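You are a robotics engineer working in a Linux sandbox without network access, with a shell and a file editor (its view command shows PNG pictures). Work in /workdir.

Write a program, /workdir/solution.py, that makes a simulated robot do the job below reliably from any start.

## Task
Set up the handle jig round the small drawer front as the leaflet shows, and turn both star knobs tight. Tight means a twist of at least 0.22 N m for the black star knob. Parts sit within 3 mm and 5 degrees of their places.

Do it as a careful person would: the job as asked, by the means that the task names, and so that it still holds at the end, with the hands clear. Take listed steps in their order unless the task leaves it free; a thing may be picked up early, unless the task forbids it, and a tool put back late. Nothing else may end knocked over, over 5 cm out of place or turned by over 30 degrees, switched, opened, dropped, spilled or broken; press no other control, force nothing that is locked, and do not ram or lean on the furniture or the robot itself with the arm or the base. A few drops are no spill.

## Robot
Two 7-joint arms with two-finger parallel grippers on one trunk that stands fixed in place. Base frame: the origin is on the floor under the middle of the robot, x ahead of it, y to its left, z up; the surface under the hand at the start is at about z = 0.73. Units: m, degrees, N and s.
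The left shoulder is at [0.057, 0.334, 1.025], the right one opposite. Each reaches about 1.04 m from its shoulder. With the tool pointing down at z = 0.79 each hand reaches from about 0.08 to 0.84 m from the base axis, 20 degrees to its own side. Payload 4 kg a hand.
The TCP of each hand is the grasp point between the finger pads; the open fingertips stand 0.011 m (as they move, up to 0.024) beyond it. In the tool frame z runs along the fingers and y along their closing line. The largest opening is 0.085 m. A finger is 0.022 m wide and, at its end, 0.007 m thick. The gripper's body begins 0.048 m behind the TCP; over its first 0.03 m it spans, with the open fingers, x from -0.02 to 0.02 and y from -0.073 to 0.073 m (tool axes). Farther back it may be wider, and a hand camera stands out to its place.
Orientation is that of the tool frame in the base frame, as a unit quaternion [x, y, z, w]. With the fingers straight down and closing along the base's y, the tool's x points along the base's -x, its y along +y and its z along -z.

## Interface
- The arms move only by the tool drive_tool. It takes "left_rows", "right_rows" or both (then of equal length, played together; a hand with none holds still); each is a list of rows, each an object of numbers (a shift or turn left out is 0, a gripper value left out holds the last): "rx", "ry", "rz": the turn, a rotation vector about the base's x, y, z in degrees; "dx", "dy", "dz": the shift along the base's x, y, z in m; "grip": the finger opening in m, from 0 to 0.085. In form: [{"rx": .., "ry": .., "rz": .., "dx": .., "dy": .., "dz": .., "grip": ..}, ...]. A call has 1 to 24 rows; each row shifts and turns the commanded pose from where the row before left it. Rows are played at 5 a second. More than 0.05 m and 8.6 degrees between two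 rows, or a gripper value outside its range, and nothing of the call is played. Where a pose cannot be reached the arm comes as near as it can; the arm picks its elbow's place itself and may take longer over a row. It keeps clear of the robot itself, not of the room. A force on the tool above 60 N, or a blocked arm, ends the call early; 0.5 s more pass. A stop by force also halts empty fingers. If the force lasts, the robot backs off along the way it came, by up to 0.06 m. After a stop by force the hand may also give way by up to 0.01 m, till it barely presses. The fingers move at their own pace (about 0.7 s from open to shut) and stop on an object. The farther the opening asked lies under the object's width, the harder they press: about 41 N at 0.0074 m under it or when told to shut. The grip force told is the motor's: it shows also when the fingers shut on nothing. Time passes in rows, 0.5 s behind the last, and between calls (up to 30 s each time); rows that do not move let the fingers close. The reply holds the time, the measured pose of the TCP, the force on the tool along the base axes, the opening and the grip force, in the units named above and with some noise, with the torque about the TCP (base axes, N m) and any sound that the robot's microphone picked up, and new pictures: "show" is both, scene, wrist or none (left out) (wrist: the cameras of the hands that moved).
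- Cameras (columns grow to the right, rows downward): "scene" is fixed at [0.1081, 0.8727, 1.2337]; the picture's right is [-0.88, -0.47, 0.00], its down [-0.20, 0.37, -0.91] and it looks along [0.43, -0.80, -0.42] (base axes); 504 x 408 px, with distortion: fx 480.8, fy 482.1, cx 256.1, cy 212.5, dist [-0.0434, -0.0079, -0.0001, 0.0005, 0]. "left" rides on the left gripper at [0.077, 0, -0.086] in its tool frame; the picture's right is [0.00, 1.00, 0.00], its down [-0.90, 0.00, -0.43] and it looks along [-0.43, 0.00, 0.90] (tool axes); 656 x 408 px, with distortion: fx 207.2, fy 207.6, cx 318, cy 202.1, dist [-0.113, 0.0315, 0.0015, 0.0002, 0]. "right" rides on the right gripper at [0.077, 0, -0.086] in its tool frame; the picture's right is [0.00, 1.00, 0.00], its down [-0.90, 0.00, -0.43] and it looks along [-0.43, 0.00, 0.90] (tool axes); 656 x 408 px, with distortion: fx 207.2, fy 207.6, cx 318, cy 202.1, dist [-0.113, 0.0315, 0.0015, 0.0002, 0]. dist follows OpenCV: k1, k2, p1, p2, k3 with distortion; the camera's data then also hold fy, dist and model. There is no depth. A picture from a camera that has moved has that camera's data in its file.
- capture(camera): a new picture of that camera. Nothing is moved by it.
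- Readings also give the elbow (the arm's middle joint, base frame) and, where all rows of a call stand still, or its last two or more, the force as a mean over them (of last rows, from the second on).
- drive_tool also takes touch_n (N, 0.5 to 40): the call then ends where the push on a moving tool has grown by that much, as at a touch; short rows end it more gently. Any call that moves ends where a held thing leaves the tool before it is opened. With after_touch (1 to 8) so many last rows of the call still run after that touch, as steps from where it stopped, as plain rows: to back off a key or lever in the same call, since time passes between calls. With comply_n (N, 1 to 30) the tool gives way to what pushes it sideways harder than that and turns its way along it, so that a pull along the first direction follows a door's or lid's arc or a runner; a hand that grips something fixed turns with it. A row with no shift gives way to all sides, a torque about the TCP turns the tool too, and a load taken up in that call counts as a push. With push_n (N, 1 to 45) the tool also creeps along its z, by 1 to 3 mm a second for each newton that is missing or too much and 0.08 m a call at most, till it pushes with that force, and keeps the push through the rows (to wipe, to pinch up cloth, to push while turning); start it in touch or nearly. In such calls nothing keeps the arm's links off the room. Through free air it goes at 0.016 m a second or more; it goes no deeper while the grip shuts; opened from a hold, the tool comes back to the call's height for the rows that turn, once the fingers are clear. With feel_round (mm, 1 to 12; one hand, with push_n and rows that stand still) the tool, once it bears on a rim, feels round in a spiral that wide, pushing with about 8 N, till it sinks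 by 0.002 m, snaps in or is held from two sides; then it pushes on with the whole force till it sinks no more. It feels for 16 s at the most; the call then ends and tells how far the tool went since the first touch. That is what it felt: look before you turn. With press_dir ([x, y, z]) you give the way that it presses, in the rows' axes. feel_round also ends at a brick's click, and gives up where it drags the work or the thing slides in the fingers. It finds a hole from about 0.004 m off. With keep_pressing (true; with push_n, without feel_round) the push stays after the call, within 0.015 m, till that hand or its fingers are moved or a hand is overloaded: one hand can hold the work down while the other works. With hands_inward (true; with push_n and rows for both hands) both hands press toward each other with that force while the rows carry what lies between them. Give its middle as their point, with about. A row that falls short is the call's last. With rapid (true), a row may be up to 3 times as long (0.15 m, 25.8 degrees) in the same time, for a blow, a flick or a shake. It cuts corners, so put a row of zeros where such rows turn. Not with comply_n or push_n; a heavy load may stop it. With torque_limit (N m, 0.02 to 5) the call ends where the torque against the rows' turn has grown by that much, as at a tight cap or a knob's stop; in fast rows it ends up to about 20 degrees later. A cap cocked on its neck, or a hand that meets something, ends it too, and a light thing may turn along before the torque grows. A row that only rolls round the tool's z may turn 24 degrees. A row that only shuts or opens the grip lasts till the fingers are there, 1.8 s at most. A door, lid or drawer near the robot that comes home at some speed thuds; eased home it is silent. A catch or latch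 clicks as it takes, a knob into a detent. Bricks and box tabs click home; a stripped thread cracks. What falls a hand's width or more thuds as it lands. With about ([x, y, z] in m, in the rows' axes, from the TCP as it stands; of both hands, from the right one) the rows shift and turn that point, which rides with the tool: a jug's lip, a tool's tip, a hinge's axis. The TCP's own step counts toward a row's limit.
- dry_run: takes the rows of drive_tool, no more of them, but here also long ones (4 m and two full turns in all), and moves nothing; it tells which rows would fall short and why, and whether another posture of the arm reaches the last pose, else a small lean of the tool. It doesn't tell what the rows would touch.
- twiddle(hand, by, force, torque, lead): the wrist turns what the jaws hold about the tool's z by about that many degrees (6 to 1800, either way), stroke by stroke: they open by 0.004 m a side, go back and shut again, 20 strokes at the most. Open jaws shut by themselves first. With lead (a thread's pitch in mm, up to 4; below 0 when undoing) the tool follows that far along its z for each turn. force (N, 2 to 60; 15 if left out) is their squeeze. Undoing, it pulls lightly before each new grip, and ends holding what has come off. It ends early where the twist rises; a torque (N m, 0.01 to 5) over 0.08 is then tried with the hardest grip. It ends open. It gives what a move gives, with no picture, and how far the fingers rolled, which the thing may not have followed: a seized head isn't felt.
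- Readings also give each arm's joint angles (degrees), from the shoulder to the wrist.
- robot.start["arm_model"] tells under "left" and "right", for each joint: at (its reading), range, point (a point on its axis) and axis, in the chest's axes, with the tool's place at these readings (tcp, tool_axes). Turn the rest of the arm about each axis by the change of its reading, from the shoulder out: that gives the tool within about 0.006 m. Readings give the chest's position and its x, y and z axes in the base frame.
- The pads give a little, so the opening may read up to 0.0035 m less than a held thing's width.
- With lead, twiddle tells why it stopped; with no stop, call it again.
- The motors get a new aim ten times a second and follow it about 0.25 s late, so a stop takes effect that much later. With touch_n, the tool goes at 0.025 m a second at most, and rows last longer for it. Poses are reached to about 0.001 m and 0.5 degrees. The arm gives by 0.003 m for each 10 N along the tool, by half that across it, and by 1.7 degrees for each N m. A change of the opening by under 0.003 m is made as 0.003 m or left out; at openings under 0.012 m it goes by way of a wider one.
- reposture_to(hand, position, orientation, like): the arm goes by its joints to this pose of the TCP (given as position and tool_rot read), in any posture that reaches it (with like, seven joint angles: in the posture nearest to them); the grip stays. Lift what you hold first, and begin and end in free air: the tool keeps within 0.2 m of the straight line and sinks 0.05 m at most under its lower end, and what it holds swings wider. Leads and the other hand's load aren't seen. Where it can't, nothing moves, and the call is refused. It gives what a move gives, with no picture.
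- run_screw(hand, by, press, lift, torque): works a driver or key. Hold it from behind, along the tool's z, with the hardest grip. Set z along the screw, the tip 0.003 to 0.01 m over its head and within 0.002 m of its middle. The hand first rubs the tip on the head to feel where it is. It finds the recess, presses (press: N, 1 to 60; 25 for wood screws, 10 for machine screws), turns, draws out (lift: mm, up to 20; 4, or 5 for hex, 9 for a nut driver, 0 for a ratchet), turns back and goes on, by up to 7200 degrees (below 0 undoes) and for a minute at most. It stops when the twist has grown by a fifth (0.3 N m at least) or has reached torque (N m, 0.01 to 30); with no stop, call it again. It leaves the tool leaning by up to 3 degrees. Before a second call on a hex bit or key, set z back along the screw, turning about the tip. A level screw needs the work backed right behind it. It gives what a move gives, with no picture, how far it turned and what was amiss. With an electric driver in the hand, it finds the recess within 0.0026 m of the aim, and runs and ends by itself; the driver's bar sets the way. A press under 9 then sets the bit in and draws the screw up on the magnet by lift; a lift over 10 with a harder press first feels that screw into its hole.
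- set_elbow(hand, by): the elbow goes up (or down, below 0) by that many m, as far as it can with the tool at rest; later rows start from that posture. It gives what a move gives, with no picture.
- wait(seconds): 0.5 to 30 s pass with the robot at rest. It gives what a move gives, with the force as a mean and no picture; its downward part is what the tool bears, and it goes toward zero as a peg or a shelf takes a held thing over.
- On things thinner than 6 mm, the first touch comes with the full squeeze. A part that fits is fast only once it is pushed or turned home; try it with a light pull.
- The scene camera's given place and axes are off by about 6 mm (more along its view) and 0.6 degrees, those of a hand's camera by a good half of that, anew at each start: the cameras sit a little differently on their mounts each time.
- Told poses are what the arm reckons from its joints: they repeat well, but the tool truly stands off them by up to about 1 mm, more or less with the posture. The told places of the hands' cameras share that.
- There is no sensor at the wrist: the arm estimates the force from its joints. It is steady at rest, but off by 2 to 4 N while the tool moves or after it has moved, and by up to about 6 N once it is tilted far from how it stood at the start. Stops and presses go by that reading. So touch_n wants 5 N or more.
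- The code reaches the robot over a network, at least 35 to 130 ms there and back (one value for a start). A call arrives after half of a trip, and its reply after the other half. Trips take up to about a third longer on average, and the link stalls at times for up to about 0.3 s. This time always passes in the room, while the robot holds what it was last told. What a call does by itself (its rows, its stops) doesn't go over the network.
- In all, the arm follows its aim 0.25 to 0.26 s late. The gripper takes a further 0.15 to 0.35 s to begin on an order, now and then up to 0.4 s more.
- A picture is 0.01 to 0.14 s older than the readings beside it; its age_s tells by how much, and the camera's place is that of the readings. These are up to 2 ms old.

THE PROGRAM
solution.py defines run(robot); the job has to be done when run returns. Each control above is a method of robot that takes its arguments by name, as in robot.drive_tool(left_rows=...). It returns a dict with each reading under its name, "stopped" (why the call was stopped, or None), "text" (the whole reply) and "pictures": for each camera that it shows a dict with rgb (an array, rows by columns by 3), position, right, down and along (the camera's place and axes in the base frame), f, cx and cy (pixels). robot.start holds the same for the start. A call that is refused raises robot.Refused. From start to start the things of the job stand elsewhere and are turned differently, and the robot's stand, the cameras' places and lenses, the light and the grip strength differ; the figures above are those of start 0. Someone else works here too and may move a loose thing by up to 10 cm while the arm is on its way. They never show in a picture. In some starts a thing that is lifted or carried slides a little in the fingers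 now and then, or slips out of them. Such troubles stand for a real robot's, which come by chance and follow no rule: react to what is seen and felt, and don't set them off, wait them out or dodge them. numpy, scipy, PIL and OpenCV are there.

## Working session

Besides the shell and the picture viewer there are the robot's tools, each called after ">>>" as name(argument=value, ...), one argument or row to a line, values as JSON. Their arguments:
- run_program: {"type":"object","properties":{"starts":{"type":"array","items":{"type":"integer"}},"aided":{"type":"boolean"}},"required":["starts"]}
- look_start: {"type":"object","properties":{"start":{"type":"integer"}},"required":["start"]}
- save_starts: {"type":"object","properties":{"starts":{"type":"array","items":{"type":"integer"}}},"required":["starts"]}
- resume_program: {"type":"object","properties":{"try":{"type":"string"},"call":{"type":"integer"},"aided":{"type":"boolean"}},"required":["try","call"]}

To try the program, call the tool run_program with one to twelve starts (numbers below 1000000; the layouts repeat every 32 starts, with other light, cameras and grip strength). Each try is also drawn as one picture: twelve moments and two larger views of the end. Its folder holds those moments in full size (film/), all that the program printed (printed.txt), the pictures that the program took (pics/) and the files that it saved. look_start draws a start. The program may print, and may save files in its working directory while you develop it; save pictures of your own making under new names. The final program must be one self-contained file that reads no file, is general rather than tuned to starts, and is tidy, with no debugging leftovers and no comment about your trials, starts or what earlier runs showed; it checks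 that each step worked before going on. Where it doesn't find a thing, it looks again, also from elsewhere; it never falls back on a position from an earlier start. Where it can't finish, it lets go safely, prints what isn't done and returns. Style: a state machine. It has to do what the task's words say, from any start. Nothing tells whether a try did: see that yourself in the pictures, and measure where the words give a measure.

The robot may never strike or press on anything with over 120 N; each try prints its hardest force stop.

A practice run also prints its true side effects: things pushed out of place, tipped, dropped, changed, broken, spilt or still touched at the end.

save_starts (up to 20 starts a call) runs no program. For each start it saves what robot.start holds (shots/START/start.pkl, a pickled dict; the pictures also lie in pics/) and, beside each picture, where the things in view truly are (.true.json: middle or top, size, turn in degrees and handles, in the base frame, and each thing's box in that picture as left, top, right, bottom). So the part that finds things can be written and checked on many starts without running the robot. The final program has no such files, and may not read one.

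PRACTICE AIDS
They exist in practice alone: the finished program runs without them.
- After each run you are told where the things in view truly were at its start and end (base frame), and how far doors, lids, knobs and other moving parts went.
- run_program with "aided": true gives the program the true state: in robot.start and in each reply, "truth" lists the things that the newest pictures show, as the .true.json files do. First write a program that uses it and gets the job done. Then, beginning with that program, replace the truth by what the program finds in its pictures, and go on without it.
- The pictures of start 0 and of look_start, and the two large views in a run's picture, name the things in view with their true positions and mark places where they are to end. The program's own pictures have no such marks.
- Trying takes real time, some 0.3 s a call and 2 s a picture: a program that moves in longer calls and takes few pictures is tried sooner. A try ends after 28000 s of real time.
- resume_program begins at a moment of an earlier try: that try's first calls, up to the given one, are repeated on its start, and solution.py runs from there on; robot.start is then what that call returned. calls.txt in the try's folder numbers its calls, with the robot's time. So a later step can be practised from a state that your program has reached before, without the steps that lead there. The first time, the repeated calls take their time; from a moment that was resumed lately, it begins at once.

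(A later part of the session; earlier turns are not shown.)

>>> run_program(
  starts=[123,124,125,126,127,128,129,130,131,132,133,134],
  aided=false,
)

```text
start 123: the program ran to its end; ended at 1404 s after 565 calls; force stops 0; side effects: none; picture: runs/050_start123/film.png
truly, at the start (base frame, m): brass dog middle [0.421, 0.213, 0.747], turned 75.0 degrees; brass dog middle [0.471, 0.269, 0.747], turned -33.0 degrees; brass dog middle [0.663, 0.26, 0.747], turned 55.0 degrees; brass dog middle [0.886, 0.301, 0.747], turned 33.0 degrees; silver drill bush middle [0.445, 0.119, 0.741], turned 110.0 degrees; silver drill bush middle [0.441, 0.312, 0.741], turned -88.0 degrees; black drill bush middle [0.693, 0.437, 0.741], turned 95.0 degrees; small drawer front middle [0.369, -0.186, 0.739], turned -107.0 degrees; dowelled fence middle [0.641, -0.34, 0.746], turned 139.0 degrees; red guide bar middle [0.725, 0.06, 0.746], turned -90.0 degrees; spacer block middle [0.459, 0.02, 0.739], turned -61.0 degrees; thick washer middle [0.735, 0.355, 0.766], turned -90.0 degrees; spacer block middle [0.735, -0.342, 0.739], turned -93.0 degrees; thick washer middle [0.735, 0.295, 0.766], turned -90.0 degrees; black star knob middle [0.751, -0.169, 0.74], turned -12.0 degrees; black star knob middle [0.763, -0.262, 0.74], turned -123.0 degrees
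truly, at the end (base frame, m): brass dog middle [0.629, 0.005, 0.753], turned 61.0 degrees; brass dog middle [0.628, 0.115, 0.753], turned -45.0 degrees; silver drill bush middle [0.591, 0.123, 0.785], turned 115.0 degrees; silver drill bush middle [0.591, -0.004, 0.785], turned -116.0 degrees; black drill bush middle [0.591, 0.06, 0.785], turned -32.0 degrees; small drawer front middle [0.59, 0.059, 0.763], turned -90.0 degrees; dowelled fence middle [0.551, 0.06, 0.756], turned 90.0 degrees; red guide bar middle [0.591, 0.06, 0.779], turned -90.0 degrees; spacer block middle [0.589, -0.065, 0.763], turned -91.0 degrees; thick washer middle [0.59, -0.065, 0.786], turned -127.0 degrees; spacer block middle [0.591, 0.186, 0.763], turned -91.0 degrees; black star knob middle [0.59, 0.185, 0.799], turned 10.0 degrees; black star knob middle [0.59, -0.065, 0.799], turned -132.0 degrees; brass knob middle [0.51, 0.485, 0.753], turned 90.0 degrees; dark drawer middle [0.53, 0.553, 0.774], turned -90.0 degrees; brass knob middle [0.56, 0.485, 0.753], turned 90.0 degrees
The silver bush was not held as it should be.
The jig is set up and both knobs are tight.

start 124: the program ran to its end; ended at 1180 s after 436 calls; force stops 0; side effects: none; picture: runs/050_start124/film.png
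truly, at the start (base frame, m): brass dog middle [0.683, 0.29, 0.747], turned 11.0 degrees; brass dog middle [0.407, 0.096, 0.747], turned -64.0 degrees; brass dog middle [0.445, -0.057, 0.747], turned -87.0 degrees; brass dog middle [0.436, -0.114, 0.747], turned -25.0 degrees; silver drill bush middle [0.472, 0.265, 0.741], turned 105.0 degrees; silver drill bush middle [0.466, 0.057, 0.741], turned -161.0 degrees; black drill bush middle [0.753, 0.345, 0.741], turned -161.0 degrees; small drawer front middle [0.397, -0.271, 0.739], turned -35.0 degrees; dowelled fence middle [0.603, -0.31, 0.749], turned -90.0 degrees; red guide bar middle [0.725, -0.04, 0.746], turned -90.0 degrees; spacer block middle [0.754, -0.37, 0.739], turned -6.0 degrees; thick washer middle [0.735, 0.255, 0.766], turned -90.0 degrees; spacer block middle [0.676, -0.355, 0.739], turned 177.0 degrees; thick washer middle [0.735, 0.195, 0.766], turned -90.0 degrees; black star knob middle [0.759, -0.244, 0.74], turned -123.0 degrees; black star knob middle [0.846, -0.326, 0.74], turned 84.0 degrees
truly, at the end (base frame, m): brass dog middle [0.629, 0.015, 0.753], turned -13.0 degrees; brass dog middle [0.629, -0.095, 0.753], turned -31.0 degrees; silver drill bush middle [0.59, -0.103, 0.785], turned 75.0 degrees; silver drill bush middle [0.589, 0.025, 0.785], turned -177.0 degrees; black drill bush middle [0.589, -0.039, 0.785], turned 155.0 degrees; small drawer front middle [0.59, -0.039, 0.763], turned -90.0 degrees; dowelled fence middle [0.551, -0.039, 0.756], turned -90.0 degrees; red guide bar middle [0.589, -0.039, 0.779], turned -90.0 degrees; spacer block middle [0.591, 0.085, 0.763], turned 0.0 degrees; spacer block middle [0.591, -0.165, 0.763], turned 180.0 degrees;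 thick washer middle [0.59, -0.165, 0.786], turned -120.0 degrees; black star knob middle [0.59, -0.165, 0.799], turned -141.0 degrees; black star knob middle [0.59, 0.085, 0.799], turned 152.0 degrees; brass knob middle [0.51, 0.385, 0.753], turned 90.0 degrees; dark drawer middle [0.53, 0.453, 0.774], turned -90.0 degrees; brass knob middle [0.56, 0.385, 0.753], turned 90.0 degrees
The jig is set up and both knobs are tight.

start 125: the program ran to its end; ended at 1308 s after 532 calls; force stops 0; side effects: none; picture: runs/050_start125/film.png
truly, at the start (base frame, m): brass dog middle [0.351, 0.17, 0.747], turned -62.0 degrees; brass dog middle [0.672, 0.395, 0.747], turned -122.0 degrees; brass dog middle [0.677, 0.227, 0.747], turned -5.0 degrees; brass dog middle [0.459, 0.112, 0.747], turned 97.0 degrees; silver drill bush middle [0.795, 0.362, 0.741], turned -110.0 degrees; silver drill bush middle [0.461, 0.388, 0.741], turned 159.0 degrees; black drill bush middle [0.577, 0.403, 0.741], turned 168.0 degrees; small drawer front middle [0.541, -0.193, 0.739], turned -89.0 degrees; dowelled fence middle [0.677, -0.2, 0.746], turned 77.0 degrees; red guide bar middle [0.725, 0.06, 0.746], turned -90.0 degrees; spacer block middle [0.432, -0.008, 0.739], turned -45.0 degrees; thick washer middle [0.735, 0.355, 0.766], turned -90.0 degrees; spacer block middle [0.407, -0.198, 0.739], turned 152.0 degrees; thick washer middle [0.735, 0.295, 0.766], turned -90.0 degrees; black star knob middle [0.766, -0.176, 0.74], turned -175.0 degrees; black star knob middle [0.751, -0.27, 0.74], turned -119.0 degrees
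truly, at the end (base frame, m): brass dog middle [0.629, 0.005, 0.753], turned -30.0 degrees; brass dog middle [0.629, 0.115, 0.753], turned 114.0 degrees; silver drill bush middle [0.591, -0.005, 0.785], turned -143.0 degrees; silver drill bush middle [0.59, 0.123, 0.785], turned 133.0 degrees; black drill bush middle [0.591, 0.059, 0.785], turned 136.0 degrees; small drawer front middle [0.59, 0.06, 0.763], turned -90.0 degrees; dowelled fence middle [0.551, 0.06, 0.756], turned 90.0 degrees; red guide bar middle [0.59, 0.059, 0.779], turned -90.0 degrees; spacer block middle [0.59, 0.185, 0.763], turned -1.0 degrees; spacer block middle [0.589, -0.066, 0.763], turned 180.0 degrees; thick washer middle [0.59, -0.066, 0.786], turned -126.0 degrees; black star knob middle [0.59, 0.185, 0.799], turned -63.0 degrees; black star knob middle [0.59, -0.065, 0.799], turned -135.0 degrees; brass knob middle [0.51, 0.485, 0.753], turned 90.0 degrees; dark drawer middle [0.53, 0.553, 0.774], turned -90.0 degrees; brass knob middle [0.56, 0.485, 0.753], turned 90.0 degrees
Things round the brass dog are not where they were.
The jig is set up and both knobs are tight.

start 126: the program ran to its end; ended at 1122 s after 430 calls; force stops 0; side effects: none; picture: runs/050_start126/film.png
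truly, at the start (base frame, m): brass dog middle [0.51, 0.228, 0.747], turned 3.0 degrees; brass dog middle [0.504, 0.178, 0.747], turned 64.0 degrees; brass dog middle [0.461, 0.104, 0.747], turned -76.0 degrees; brass dog middle [0.787, 0.156, 0.747], turned -96.0 degrees; silver drill bush middle [0.457, 0.338, 0.741], turned -116.0 degrees; silver drill bush middle [0.496, 0.431, 0.741], turned -123.0 degrees; black drill bush middle [0.482, 0.276, 0.741], turned -167.0 degrees; small drawer front middle [0.538, -0.207, 0.739], turned -85.0 degrees; dowelled fence middle [0.422, -0.14, 0.746], turned 69.0 degrees; red guide bar middle [0.725, 0.06, 0.746], turned -90.0 degrees; spacer block middle [0.462, 0.031, 0.739], turned -20.0 degrees; thick washer middle [0.735, 0.355, 0.766], turned -90.0 degrees; spacer block middle [0.691, -0.347, 0.739], turned 28.0 degrees; thick washer middle [0.735, 0.295, 0.766], turned -90.0 degrees; black star knob middle [0.683, -0.223, 0.74], turned 60.0 degrees; black star knob middle [0.784, -0.263, 0.74], turned -162.0 degrees
truly, at the end (base frame, m): brass dog middle [0.629, 0.115, 0.753], turned -65.0 degrees; brass dog middle [0.629, 0.005, 0.753], turned -95.0 degrees; silver drill bush middle [0.591, 0.124, 0.785], turned -138.0 degrees; silver drill bush middle [0.59, -0.004, 0.785], turned -172.0 degrees; black drill bush middle [0.59, 0.06, 0.785], turned 179.0 degrees; small drawer front middle [0.591, 0.059, 0.763], turned -90.0 degrees; dowelled fence middle [0.551, 0.06, 0.756], turned 90.0 degrees; red guide bar middle [0.59, 0.06, 0.779], turned -90.0 degrees; spacer block middle [0.59, 0.184, 0.763], turned 0.0 degrees; spacer block middle [0.59, -0.064, 0.763], turned 0.0 degrees; black star knob middle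 [0.59, 0.185, 0.799], turned -67.0 degrees; brass knob middle [0.51, 0.485, 0.753], turned 90.0 degrees; dark drawer middle [0.53, 0.553, 0.774], turned -90.0 degrees; brass knob middle [0.56, 0.485, 0.753], turned 90.0 degrees; brass knob middle [0.61, 0.485, 0.753], turned 90.0 degrees; pale drawer middle [0.62, 0.553, 0.774], turned -90.0 degrees
The jig is set up and both knobs are tight.

start 127: the program ran to its end; ended at 1143 s after 443 calls; force stops 0; side effects: none; picture: runs/050_start127/film.png
truly, at the start (base frame, m): brass dog middle [0.692, 0.29, 0.747], turned 10.0 degrees; brass dog middle [0.465, 0.062, 0.747], turned -117.0 degrees; brass dog middle [0.808, 0.295, 0.747], turned 123.0 degrees; brass dog middle [0.617, 0.33, 0.747], turned -21.0 degrees; silver drill bush middle [0.481, 0.287, 0.741], turned 83.0 degrees; silver drill bush middle [0.647, 0.127, 0.741], turned 162.0 degrees; black drill bush middle [0.467, -0.046, 0.74], turned 86.0 degrees; small drawer front middle [0.541, -0.36, 0.739], turned -83.0 degrees; dowelled fence middle [0.654, -0.256, 0.746], turned 68.0 degrees; red guide bar middle [0.725, -0.04, 0.746], turned -90.0 degrees; spacer block middle [0.416, -0.148, 0.739], turned -165.0 degrees; thick washer middle [0.735, 0.255, 0.766], turned -90.0 degrees; spacer block middle [0.881, -0.297, 0.739], turned 16.0 degrees; thick washer middle [0.735, 0.195, 0.766], turned -90.0 degrees; black star knob middle [0.726, -0.252, 0.74], turned 85.0 degrees; black star knob middle [0.747, -0.355, 0.74], turned 120.0 degrees
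truly, at the end (base frame, m): brass dog middle [0.629, 0.015, 0.753], turned -124.0 degrees; brass dog middle [0.628, -0.094, 0.753], turned 85.0 degrees; silver drill bush middle [0.591, 0.023, 0.785], turned 68.0 degrees; silver drill bush middle [0.59, -0.104, 0.785], turned 134.0 degrees; black drill bush middle [0.59, -0.04, 0.785], turned -69.0 degrees; small drawer front middle [0.589, -0.04, 0.763], turned -90.0 degrees; dowelled fence middle [0.551, -0.04, 0.756], turned 90.0 degrees; red guide bar middle [0.59, -0.04, 0.779], turned -90.0 degrees; spacer block middle [0.59, -0.164, 0.763], turned 180.0 degrees; spacer block middle [0.59, 0.086, 0.763], turned 91.0 degrees; black star knob middle [0.59, -0.165, 0.799], turned 81.0 degrees; black star knob middle [0.59, 0.085, 0.799], turned 150.0 degrees; brass knob middle [0.51, 0.385, 0.753], turned 90.0 degrees; dark drawer middle [0.53, 0.453, 0.774], turned -90.0 degrees; brass knob middle [0.56, 0.385, 0.753], turned 90.0 degrees; pale drawer middle [0.62, 0.453, 0.774], turned -90.0 degrees
The jig is set up and both knobs are tight.

start 128: the program ran to its end; ended at 1139 s after 445 calls; force stops 0; side effects: none; picture: runs/050_start128/film.png
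truly, at the start (base frame, m): brass dog middle [0.433, 0.217, 0.747], turned 97.0 degrees; brass dog middle [0.355, 0.353, 0.747], turned -34.0 degrees; brass dog middle [0.746, 0.406, 0.747], turned -141.0 degrees; brass dog middle [0.434, 0.057, 0.747], turned -116.0 degrees; silver drill bush middle [0.456, 0.318, 0.741], turned 78.0 degrees; silver drill bush middle [0.455, 0.179, 0.741], turned 7.0 degrees; black drill bush middle [0.431, 0.27, 0.741], turned -174.0 degrees; small drawer front middle [0.46, -0.165, 0.739], turned -166.0 degrees; dowelled fence middle [0.603, -0.21, 0.749], turned -90.0 degrees; red guide bar middle [0.725, 0.06, 0.746], turned -90.0 degrees; spacer block middle [0.806, -0.317, 0.739], turned 66.0 degrees; thick washer middle [0.735, 0.355, 0.766], turned -90.0 degrees; spacer block middle [0.751, -0.136, 0.739], turned -57.0 degrees; thick washer middle [0.735, 0.295, 0.766], turned -90.0 degrees; black star knob middle [0.681, -0.138, 0.74], turned 97.0 degrees; black star knob middle [0.802, -0.254, 0.74], turned 76.0 degrees
truly, at the end (base frame, m): brass dog middle [0.59, 0.156, 0.753], turned 93.0 degrees; brass dog middle [0.629, 0.005, 0.753], turned -178.0 degrees; brass dog middle [0.629, 0.115, 0.753], turned -100.0 degrees; silver drill bush middle [0.59, -0.004, 0.785], turned 49.0 degrees; silver drill bush middle [0.591, 0.124, 0.785], turned 12.0 degrees; black drill bush middle [0.591, 0.06, 0.785], turned 166.0 degrees; small drawer front middle [0.59, 0.06, 0.763], turned -90.0 degrees; dowelled fence middle [0.551, 0.061, 0.756], turned -90.0 degrees; red guide bar middle [0.591, 0.06, 0.779], turned -90.0 degrees; spacer block middle [0.59, -0.064, 0.763], turned 0.0 degrees; thick washer middle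 [0.59, -0.065, 0.786], turned -134.0 degrees; spacer block middle [0.59, 0.185, 0.763], turned 0.0 degrees; thick washer middle [0.59, 0.185, 0.786], turned -103.0 degrees; black star knob middle [0.59, -0.065, 0.799], turned 79.0 degrees; black star knob middle [0.59, 0.185, 0.799], turned -131.0 degrees; brass knob middle [0.51, 0.485, 0.753], turned 90.0 degrees
The star knob has been moved to where there is more room.
The jig is set up and both knobs are tight.

start 129: the program ran to its end; ended at 1090 s after 421 calls; force stops 0; side effects: none; picture: runs/050_start129/film.png
truly, at the start (base frame, m): brass dog middle [0.43, 0.305, 0.747], turned 155.0 degrees; brass dog middle [0.432, 0.107, 0.747], turned 30.0 degrees; brass dog middle [0.391, 0.378, 0.747], turned -42.0 degrees; brass dog middle [0.444, 0.171, 0.747], turned 6.0 degrees; silver drill bush middle [0.474, 0.398, 0.741], turned -49.0 degrees; silver drill bush middle [0.617, 0.259, 0.741], turned 6.0 degrees; black drill bush middle [0.512, 0.253, 0.741], turned -110.0 degrees; small drawer front middle [0.389, -0.257, 0.739], turned 178.0 degrees; dowelled fence middle [0.472, -0.047, 0.746], turned 89.0 degrees; red guide bar middle [0.725, 0.06, 0.746], turned -90.0 degrees; spacer block middle [0.454, -0.17, 0.739], turned 132.0 degrees; thick washer middle [0.735, 0.355, 0.766], turned -90.0 degrees; spacer block middle [0.722, -0.189, 0.739], turned -119.0 degrees; thick washer middle [0.735, 0.295, 0.766], turned -90.0 degrees; black star knob middle [0.798, -0.178, 0.74], turned 110.0 degrees; black star knob middle [0.721, -0.338, 0.74], turned -160.0 degrees
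truly, at the end (base frame, m): brass dog middle [0.628, 0.005, 0.753], turned 124.0 degrees; brass dog middle [0.629, 0.115, 0.753], turned 41.0 degrees; silver drill bush middle [0.591, 0.124, 0.785], turned -87.0 degrees; silver drill bush middle [0.59, -0.005, 0.785], turned -17.0 degrees; black drill bush middle [0.591, 0.059, 0.785], turned -134.0 degrees; small drawer front middle [0.59, 0.059, 0.763], turned -90.0 degrees; dowelled fence middle [0.551, 0.06, 0.756], turned 90.0 degrees; red guide bar middle [0.591, 0.06, 0.779], turned -90.0 degrees; spacer block middle [0.59, 0.185, 0.763], turned 90.0 degrees; black star knob middle [0.59, 0.185, 0.799], turned 148.0 degrees; brass knob middle [0.51, 0.485, 0.753], turned 90.0 degrees; dark drawer middle [0.53, 0.553, 0.774], turned -90.0 degrees; brass knob middle [0.56, 0.485, 0.753], turned 90.0 degrees; brass knob middle [0.61, 0.485, 0.753], turned 90.0 degrees; pale drawer middle [0.62, 0.553, 0.774], turned -90.0 degrees; pale drawer middle [0.53, 0.645, 0.774], turned -90.0 degrees
The jig is set up and both knobs are tight.

start 130: the program ran to its end; ended at 1941 s after 1098 calls; force stops 0; side effects: none; picture: runs/050_start130/film.png
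truly, at the start (base frame, m): brass dog middle [0.497, 0.141, 0.747], turned 173.0 degrees; brass dog middle [0.481, 0.205, 0.747], turned 127.0 degrees; brass dog middle [0.39, 0.366, 0.747], turned 91.0 degrees; brass dog middle [0.388, 0.258, 0.747], turned 1.0 degrees; silver drill bush middle [0.792, 0.353, 0.741], turned 143.0 degrees; silver drill bush middle [0.673, 0.133, 0.741], turned 146.0 degrees; black drill bush middle [0.539, 0.223, 0.741], turned 17.0 degrees; small drawer front middle [0.523, -0.26, 0.739], turned -83.0 degrees; dowelled fence middle [0.422, -0.106, 0.746], turned 151.0 degrees; red guide bar middle [0.725, 0.06, 0.746], turned -90.0 degrees; spacer block middle [0.43, 0.098, 0.739], turned 128.0 degrees; thick washer middle [0.735, 0.355, 0.766], turned -90.0 degrees; spacer block middle [0.755, -0.313, 0.739], turned 1.0 degrees; thick washer middle [0.735, 0.295, 0.766], turned -90.0 degrees; black star knob middle [0.669, -0.169, 0.74], turned 102.0 degrees; black star knob middle [0.817, -0.221, 0.74], turned -138.0 degrees
truly, at the end (base frame, m): brass dog middle [0.629, 0.115, 0.753], turned 117.0 degrees; brass dog middle [0.629, 0.006, 0.753], turned -27.0 degrees; silver drill bush middle [0.591, 0.124, 0.785], turned 120.0 degrees; silver drill bush middle [0.591, -0.004, 0.785], turned 127.0 degrees; black drill bush middle [0.59, 0.06, 0.785], turned -103.0 degrees; small drawer front middle [0.59, 0.06, 0.763], turned -90.0 degrees; dowelled fence middle [0.551, 0.06, 0.756], turned 90.0 degrees; red guide bar middle [0.591, 0.06, 0.779], turned -90.0 degrees; spacer block middle [0.59, 0.185, 0.763], turned 179.0 degrees; thick washer middle [0.588, -0.062, 0.795], turned -144.0 degrees; thick washer middle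 [0.589, 0.185, 0.787], turned -109.0 degrees; black star knob middle [0.669, -0.169, 0.74], turned 102.0 degrees; black star knob middle [0.817, -0.221, 0.74], turned -138.0 degrees; brass knob middle [0.51, 0.485, 0.753], turned 90.0 degrees; dark drawer middle [0.53, 0.553, 0.774], turned -90.0 degrees; brass knob middle [0.56, 0.485, 0.753], turned 90.0 degrees
The brass dog did not go in.
The brass dog did not go in.
The brass dog did not go in.
The brass dog was not held as it should be.
The washer was not held as it should be.
No washer is to be seen.
No washer is to be seen.
No washer is to be seen.
No washer is to be seen.
No washer is to be seen.
No washer is to be seen.
Not done: the washer of step 8 is not in place; the star knob of step 9 is not in place; the star knob of step 9 is not in place; a star knob is not tight; a star knob is not tight.

start 131: the program ran to its end; ended at 1129 s after 436 calls; force stops 0; side effects: none; picture: runs/050_start131/film.png
truly, at the start (base frame, m): brass dog middle [0.761, 0.249, 0.747], turned 22.0 degrees; brass dog middle [0.605, 0.43, 0.747], turned -68.0 degrees; brass dog middle [0.45, 0.186, 0.747], turned -109.0 degrees; brass dog middle [0.451, 0.108, 0.747], turned 89.0 degrees; silver drill bush middle [0.463, 0.294, 0.741], turned -120.0 degrees; silver drill bush middle [0.503, 0.214, 0.741], turned -107.0 degrees; black drill bush middle [0.6, 0.239, 0.741], turned -107.0 degrees; small drawer front middle [0.385, -0.115, 0.739], turned -166.0 degrees; dowelled fence middle [0.729, -0.336, 0.746], turned -21.0 degrees; red guide bar middle [0.72, 0.075, 0.746], turned -77.0 degrees; spacer block middle [0.554, -0.14, 0.739], turned -2.0 degrees; thick washer middle [0.735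, 0.355, 0.766], turned -90.0 degrees; spacer block middle [0.655, -0.191, 0.739], turned 150.0 degrees; thick washer middle [0.735, 0.295, 0.766], turned -90.0 degrees; black star knob middle [0.759, -0.166, 0.74], turned 84.0 degrees; black star knob middle [0.735, -0.231, 0.74], turned 151.0 degrees
truly, at the end (base frame, m): brass dog middle [0.629, 0.005, 0.753], turned -107.0 degrees; brass dog middle [0.629, 0.115, 0.753], turned -107.0 degrees; silver drill bush middle [0.589, 0.124, 0.785], turned -132.0 degrees; silver drill bush middle [0.59, -0.005, 0.785], turned -128.0 degrees; black drill bush middle [0.59, 0.059, 0.785], turned -122.0 degrees; small drawer front middle [0.59, 0.06, 0.763], turned -90.0 degrees; dowelled fence middle [0.551, 0.06, 0.756], turned 90.0 degrees; red guide bar middle [0.59, 0.059, 0.779], turned -90.0 degrees; spacer block middle [0.59, -0.066, 0.763], turned 90.0 degrees; thick washer middle [0.591, -0.065, 0.786], turned -125.0 degrees; spacer block middle [0.59, 0.186, 0.763], turned 90.0 degrees; black star knob middle [0.59, 0.185, 0.799], turned -69.0 degrees; black star knob middle [0.59, -0.065, 0.799], turned 78.0 degrees; brass knob middle [0.51, 0.485, 0.753], turned 90.0 degrees; dark drawer middle [0.53, 0.553, 0.774], turned -90.0 degrees; brass knob middle [0.56, 0.485, 0.753], turned 90.0 degrees
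The jig is set up and both knobs are tight.

start 132: the program ran to its end; ended at 1157 s after 454 calls; force stops 0; side effects: none; picture: runs/050_start132/film.png
truly, at the start (base frame, m): brass dog middle [0.421, 0.076, 0.747], turned 138.0 degrees; brass dog middle [0.621, 0.19, 0.747], turned 75.0 degrees; brass dog middle [0.325, 0.116, 0.747], turned 58.0 degrees; brass dog middle [0.835, 0.275, 0.747], turned -165.0 degrees; silver drill bush middle [0.516, 0.19, 0.741], turned 61.0 degrees; silver drill bush middle [0.487, 0.131, 0.74], turned -89.0 degrees; black drill bush middle [0.688, 0.209, 0.741], turned -73.0 degrees; small drawer front middle [0.421, -0.145, 0.739], turned -63.0 degrees; dowelled fence middle [0.679, -0.264, 0.746], turned 90.0 degrees; red guide bar middle [0.73, 0.011, 0.746], turned -91.0 degrees; spacer block middle [0.817, -0.356, 0.739], turned -3.0 degrees; thick washer middle [0.735, 0.305, 0.766], turned -90.0 degrees; spacer block middle [0.73, -0.344, 0.739], turned -172.0 degrees; thick washer middle [0.735, 0.245, 0.766], turned -90.0 degrees; black star knob middle [0.731, -0.176, 0.74], turned -152.0 degrees; black star knob middle [0.759, -0.255, 0.74], turned 112.0 degrees
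truly, at the end (base frame, m): brass dog middle [0.629, 0.065, 0.753], turned 67.0 degrees; brass dog middle [0.629, -0.045, 0.753], turned 20.0 degrees; silver drill bush middle [0.591, 0.074, 0.785], turned 58.0 degrees; silver drill bush middle [0.59, -0.055, 0.785], turned 95.0 degrees; black drill bush middle [0.59, 0.01, 0.785], turned -98.0 degrees; small drawer front middle [0.59, 0.01, 0.763], turned -90.0 degrees; dowelled fence middle [0.551, 0.01, 0.756], turned 90.0 degrees; red guide bar middle [0.59, 0.01, 0.779], turned -90.0 degrees; spacer block middle [0.591, 0.134, 0.763], turned 90.0 degrees; thick washer middle [0.59, -0.115, 0.786], turned -133.0 degrees; spacer block middle [0.591, -0.115, 0.763], turned -90.0 degrees; black star knob middle [0.59, -0.115, 0.799], turned -134.0 degrees; black star knob middle [0.59, 0.135, 0.799], turned 155.0 degrees; dark drawer middle [0.53, 0.503, 0.774], turned -90.0 degrees; brass knob middle [0.61, 0.435, 0.753], turned 90.0 degrees; pale drawer middle [0.62, 0.503, 0.774], turned -90.0 degrees
The jig is set up and both knobs are tight.

start 133: the program ran to its end; ended at 1416 s after 595 calls; force stops 0; side effects: none; picture: runs/050_start133/film.png
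truly, at the start (base frame, m): brass dog middle [0.67, 0.418, 0.74], turned -172.0 degrees; brass dog middle [0.412, 0.049, 0.747], turned -111.0 degrees; brass dog middle [0.68, 0.151, 0.747], turned -3.0 degrees; brass dog middle [0.507, -0.023, 0.747], turned 155.0 degrees; silver drill bush middle [0.483, 0.248, 0.741], turned 112.0 degrees; silver drill bush middle [0.487, 0.434, 0.741], turned -123.0 degrees; black drill bush middle [0.452, 0.382, 0.741], turned 53.0 degrees; small drawer front middle [0.434, -0.188, 0.739], turned -32.0 degrees; dowelled fence middle [0.65, -0.307, 0.746], turned 95.0 degrees; red guide bar middle [0.725, 0.06, 0.746], turned -90.0 degrees; spacer block middle [0.534, -0.352, 0.739], turned 30.0 degrees; thick washer middle [0.735, 0.355, 0.766], turned -90.0 degrees; spacer block middle [0.716, -0.375, 0.739], turned -96.0 degrees; thick washer middle [0.735, 0.295, 0.766], turned -90.0 degrees; black star knob middle [0.661, -0.118, 0.74], turned 96.0 degrees; black star knob middle [0.717, -0.296, 0.74], turned 29.0 degrees
truly, at the end (base frame, m): brass dog middle [0.629, 0.005, 0.753], turned -130.0 degrees; brass dog middle [0.629, 0.115, 0.753], turned -5.0 degrees; silver drill bush middle [0.59, -0.004, 0.785], turned -126.0 degrees; silver drill bush middle [0.591, 0.123, 0.785], turned -155.0 degrees; black drill bush middle [0.591, 0.059, 0.785], turned 24.0 degrees; small drawer front middle [0.591, 0.06, 0.763], turned -90.0 degrees; dowelled fence middle [0.551, 0.06, 0.756], turned 90.0 degrees; red guide bar middle [0.59, 0.06, 0.779], turned -90.0 degrees; spacer block middle [0.59, -0.064, 0.763], turned 90.0 degrees; thick washer middle [0.59, -0.065, 0.786], turned -131.0 degrees; spacer block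 middle [0.591, 0.185, 0.763], turned 0.0 degrees; black star knob middle [0.59, 0.185, 0.799], turned 83.0 degrees; black star knob middle [0.59, -0.065, 0.799], turned 8.0 degrees; brass knob middle [0.51, 0.485, 0.753], turned 90.0 degrees; dark drawer middle [0.53, 0.553, 0.774], turned -90.0 degrees; brass knob middle [0.56, 0.485, 0.753], turned 90.0 degrees
The brass dog has been moved to where there is more room.
Things round the drawer front are not where they were.
The jig is set up and both knobs are tight.

start 134: the program ran to its end; ended at 1204 s after 477 calls; force stops 0; side effects: none; picture: runs/050_start134/film.png
truly, at the start (base frame, m): brass dog middle [0.716, 0.33, 0.747], turned 120.0 degrees; brass dog middle [0.398, 0.162, 0.747], turned 61.0 degrees; brass dog middle [0.663, 0.319, 0.747], turned 54.0 degrees; brass dog middle [0.455, 0.022, 0.747], turned -88.0 degrees; silver drill bush middle [0.478, 0.326, 0.741], turned -178.0 degrees; silver drill bush middle [0.43, 0.103, 0.741], turned -49.0 degrees; black drill bush middle [0.687, -0.001, 0.74], turned 88.0 degrees; small drawer front middle [0.443, -0.33, 0.739], turned -135.0 degrees; dowelled fence middle [0.399, -0.19, 0.746], turned 174.0 degrees; red guide bar middle [0.725, -0.04, 0.746], turned -90.0 degrees; spacer block middle [0.441, -0.068, 0.739], turned 54.0 degrees; thick washer middle [0.735, 0.255, 0.766], turned -90.0 degrees; spacer block middle [0.729, -0.402, 0.739], turned 27.0 degrees; thick washer middle [0.735, 0.195, 0.766], turned -90.0 degrees; black star knob middle [0.734, -0.28, 0.74], turned 53.0 degrees; black star knob middle [0.824, -0.347, 0.74], turned 101.0 degrees
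truly, at the end (base frame, m): brass dog middle [0.629, -0.094, 0.753], turned 15.0 degrees; brass dog middle [0.629, 0.015, 0.753], turned -81.0 degrees; silver drill bush middle [0.591, -0.105, 0.785], turned 143.0 degrees; silver drill bush middle [0.591, 0.023, 0.785], turned -41.0 degrees; black drill bush middle [0.591, -0.04, 0.785], turned 43.0 degrees; small drawer front middle [0.59, -0.04, 0.763], turned -90.0 degrees; dowelled fence middle [0.551, -0.04, 0.756], turned -90.0 degrees; red guide bar middle [0.591, -0.04, 0.779], turned -90.0 degrees; spacer block middle [0.591, -0.164, 0.763], turned 0.0 degrees; thick washer middle [0.591, -0.165, 0.786], turned -123.0 degrees; black star knob middle [0.59, -0.165, 0.799], turned 10.0 degrees; black star knob middle [0.59, 0.085, 0.799], turned 154.0 degrees; brass knob middle [0.51, 0.385, 0.753], turned 90.0 degrees; dark drawer middle [0.53, 0.453, 0.774], turned -90.0 degrees; brass knob middle [0.56, 0.385, 0.753], turned 90.0 degrees; pale drawer middle [0.53, 0.545, 0.774], turned -90.0 degrees
The black bush has been moved to where there is more room.
The jig is set up and both knobs are tight.
```

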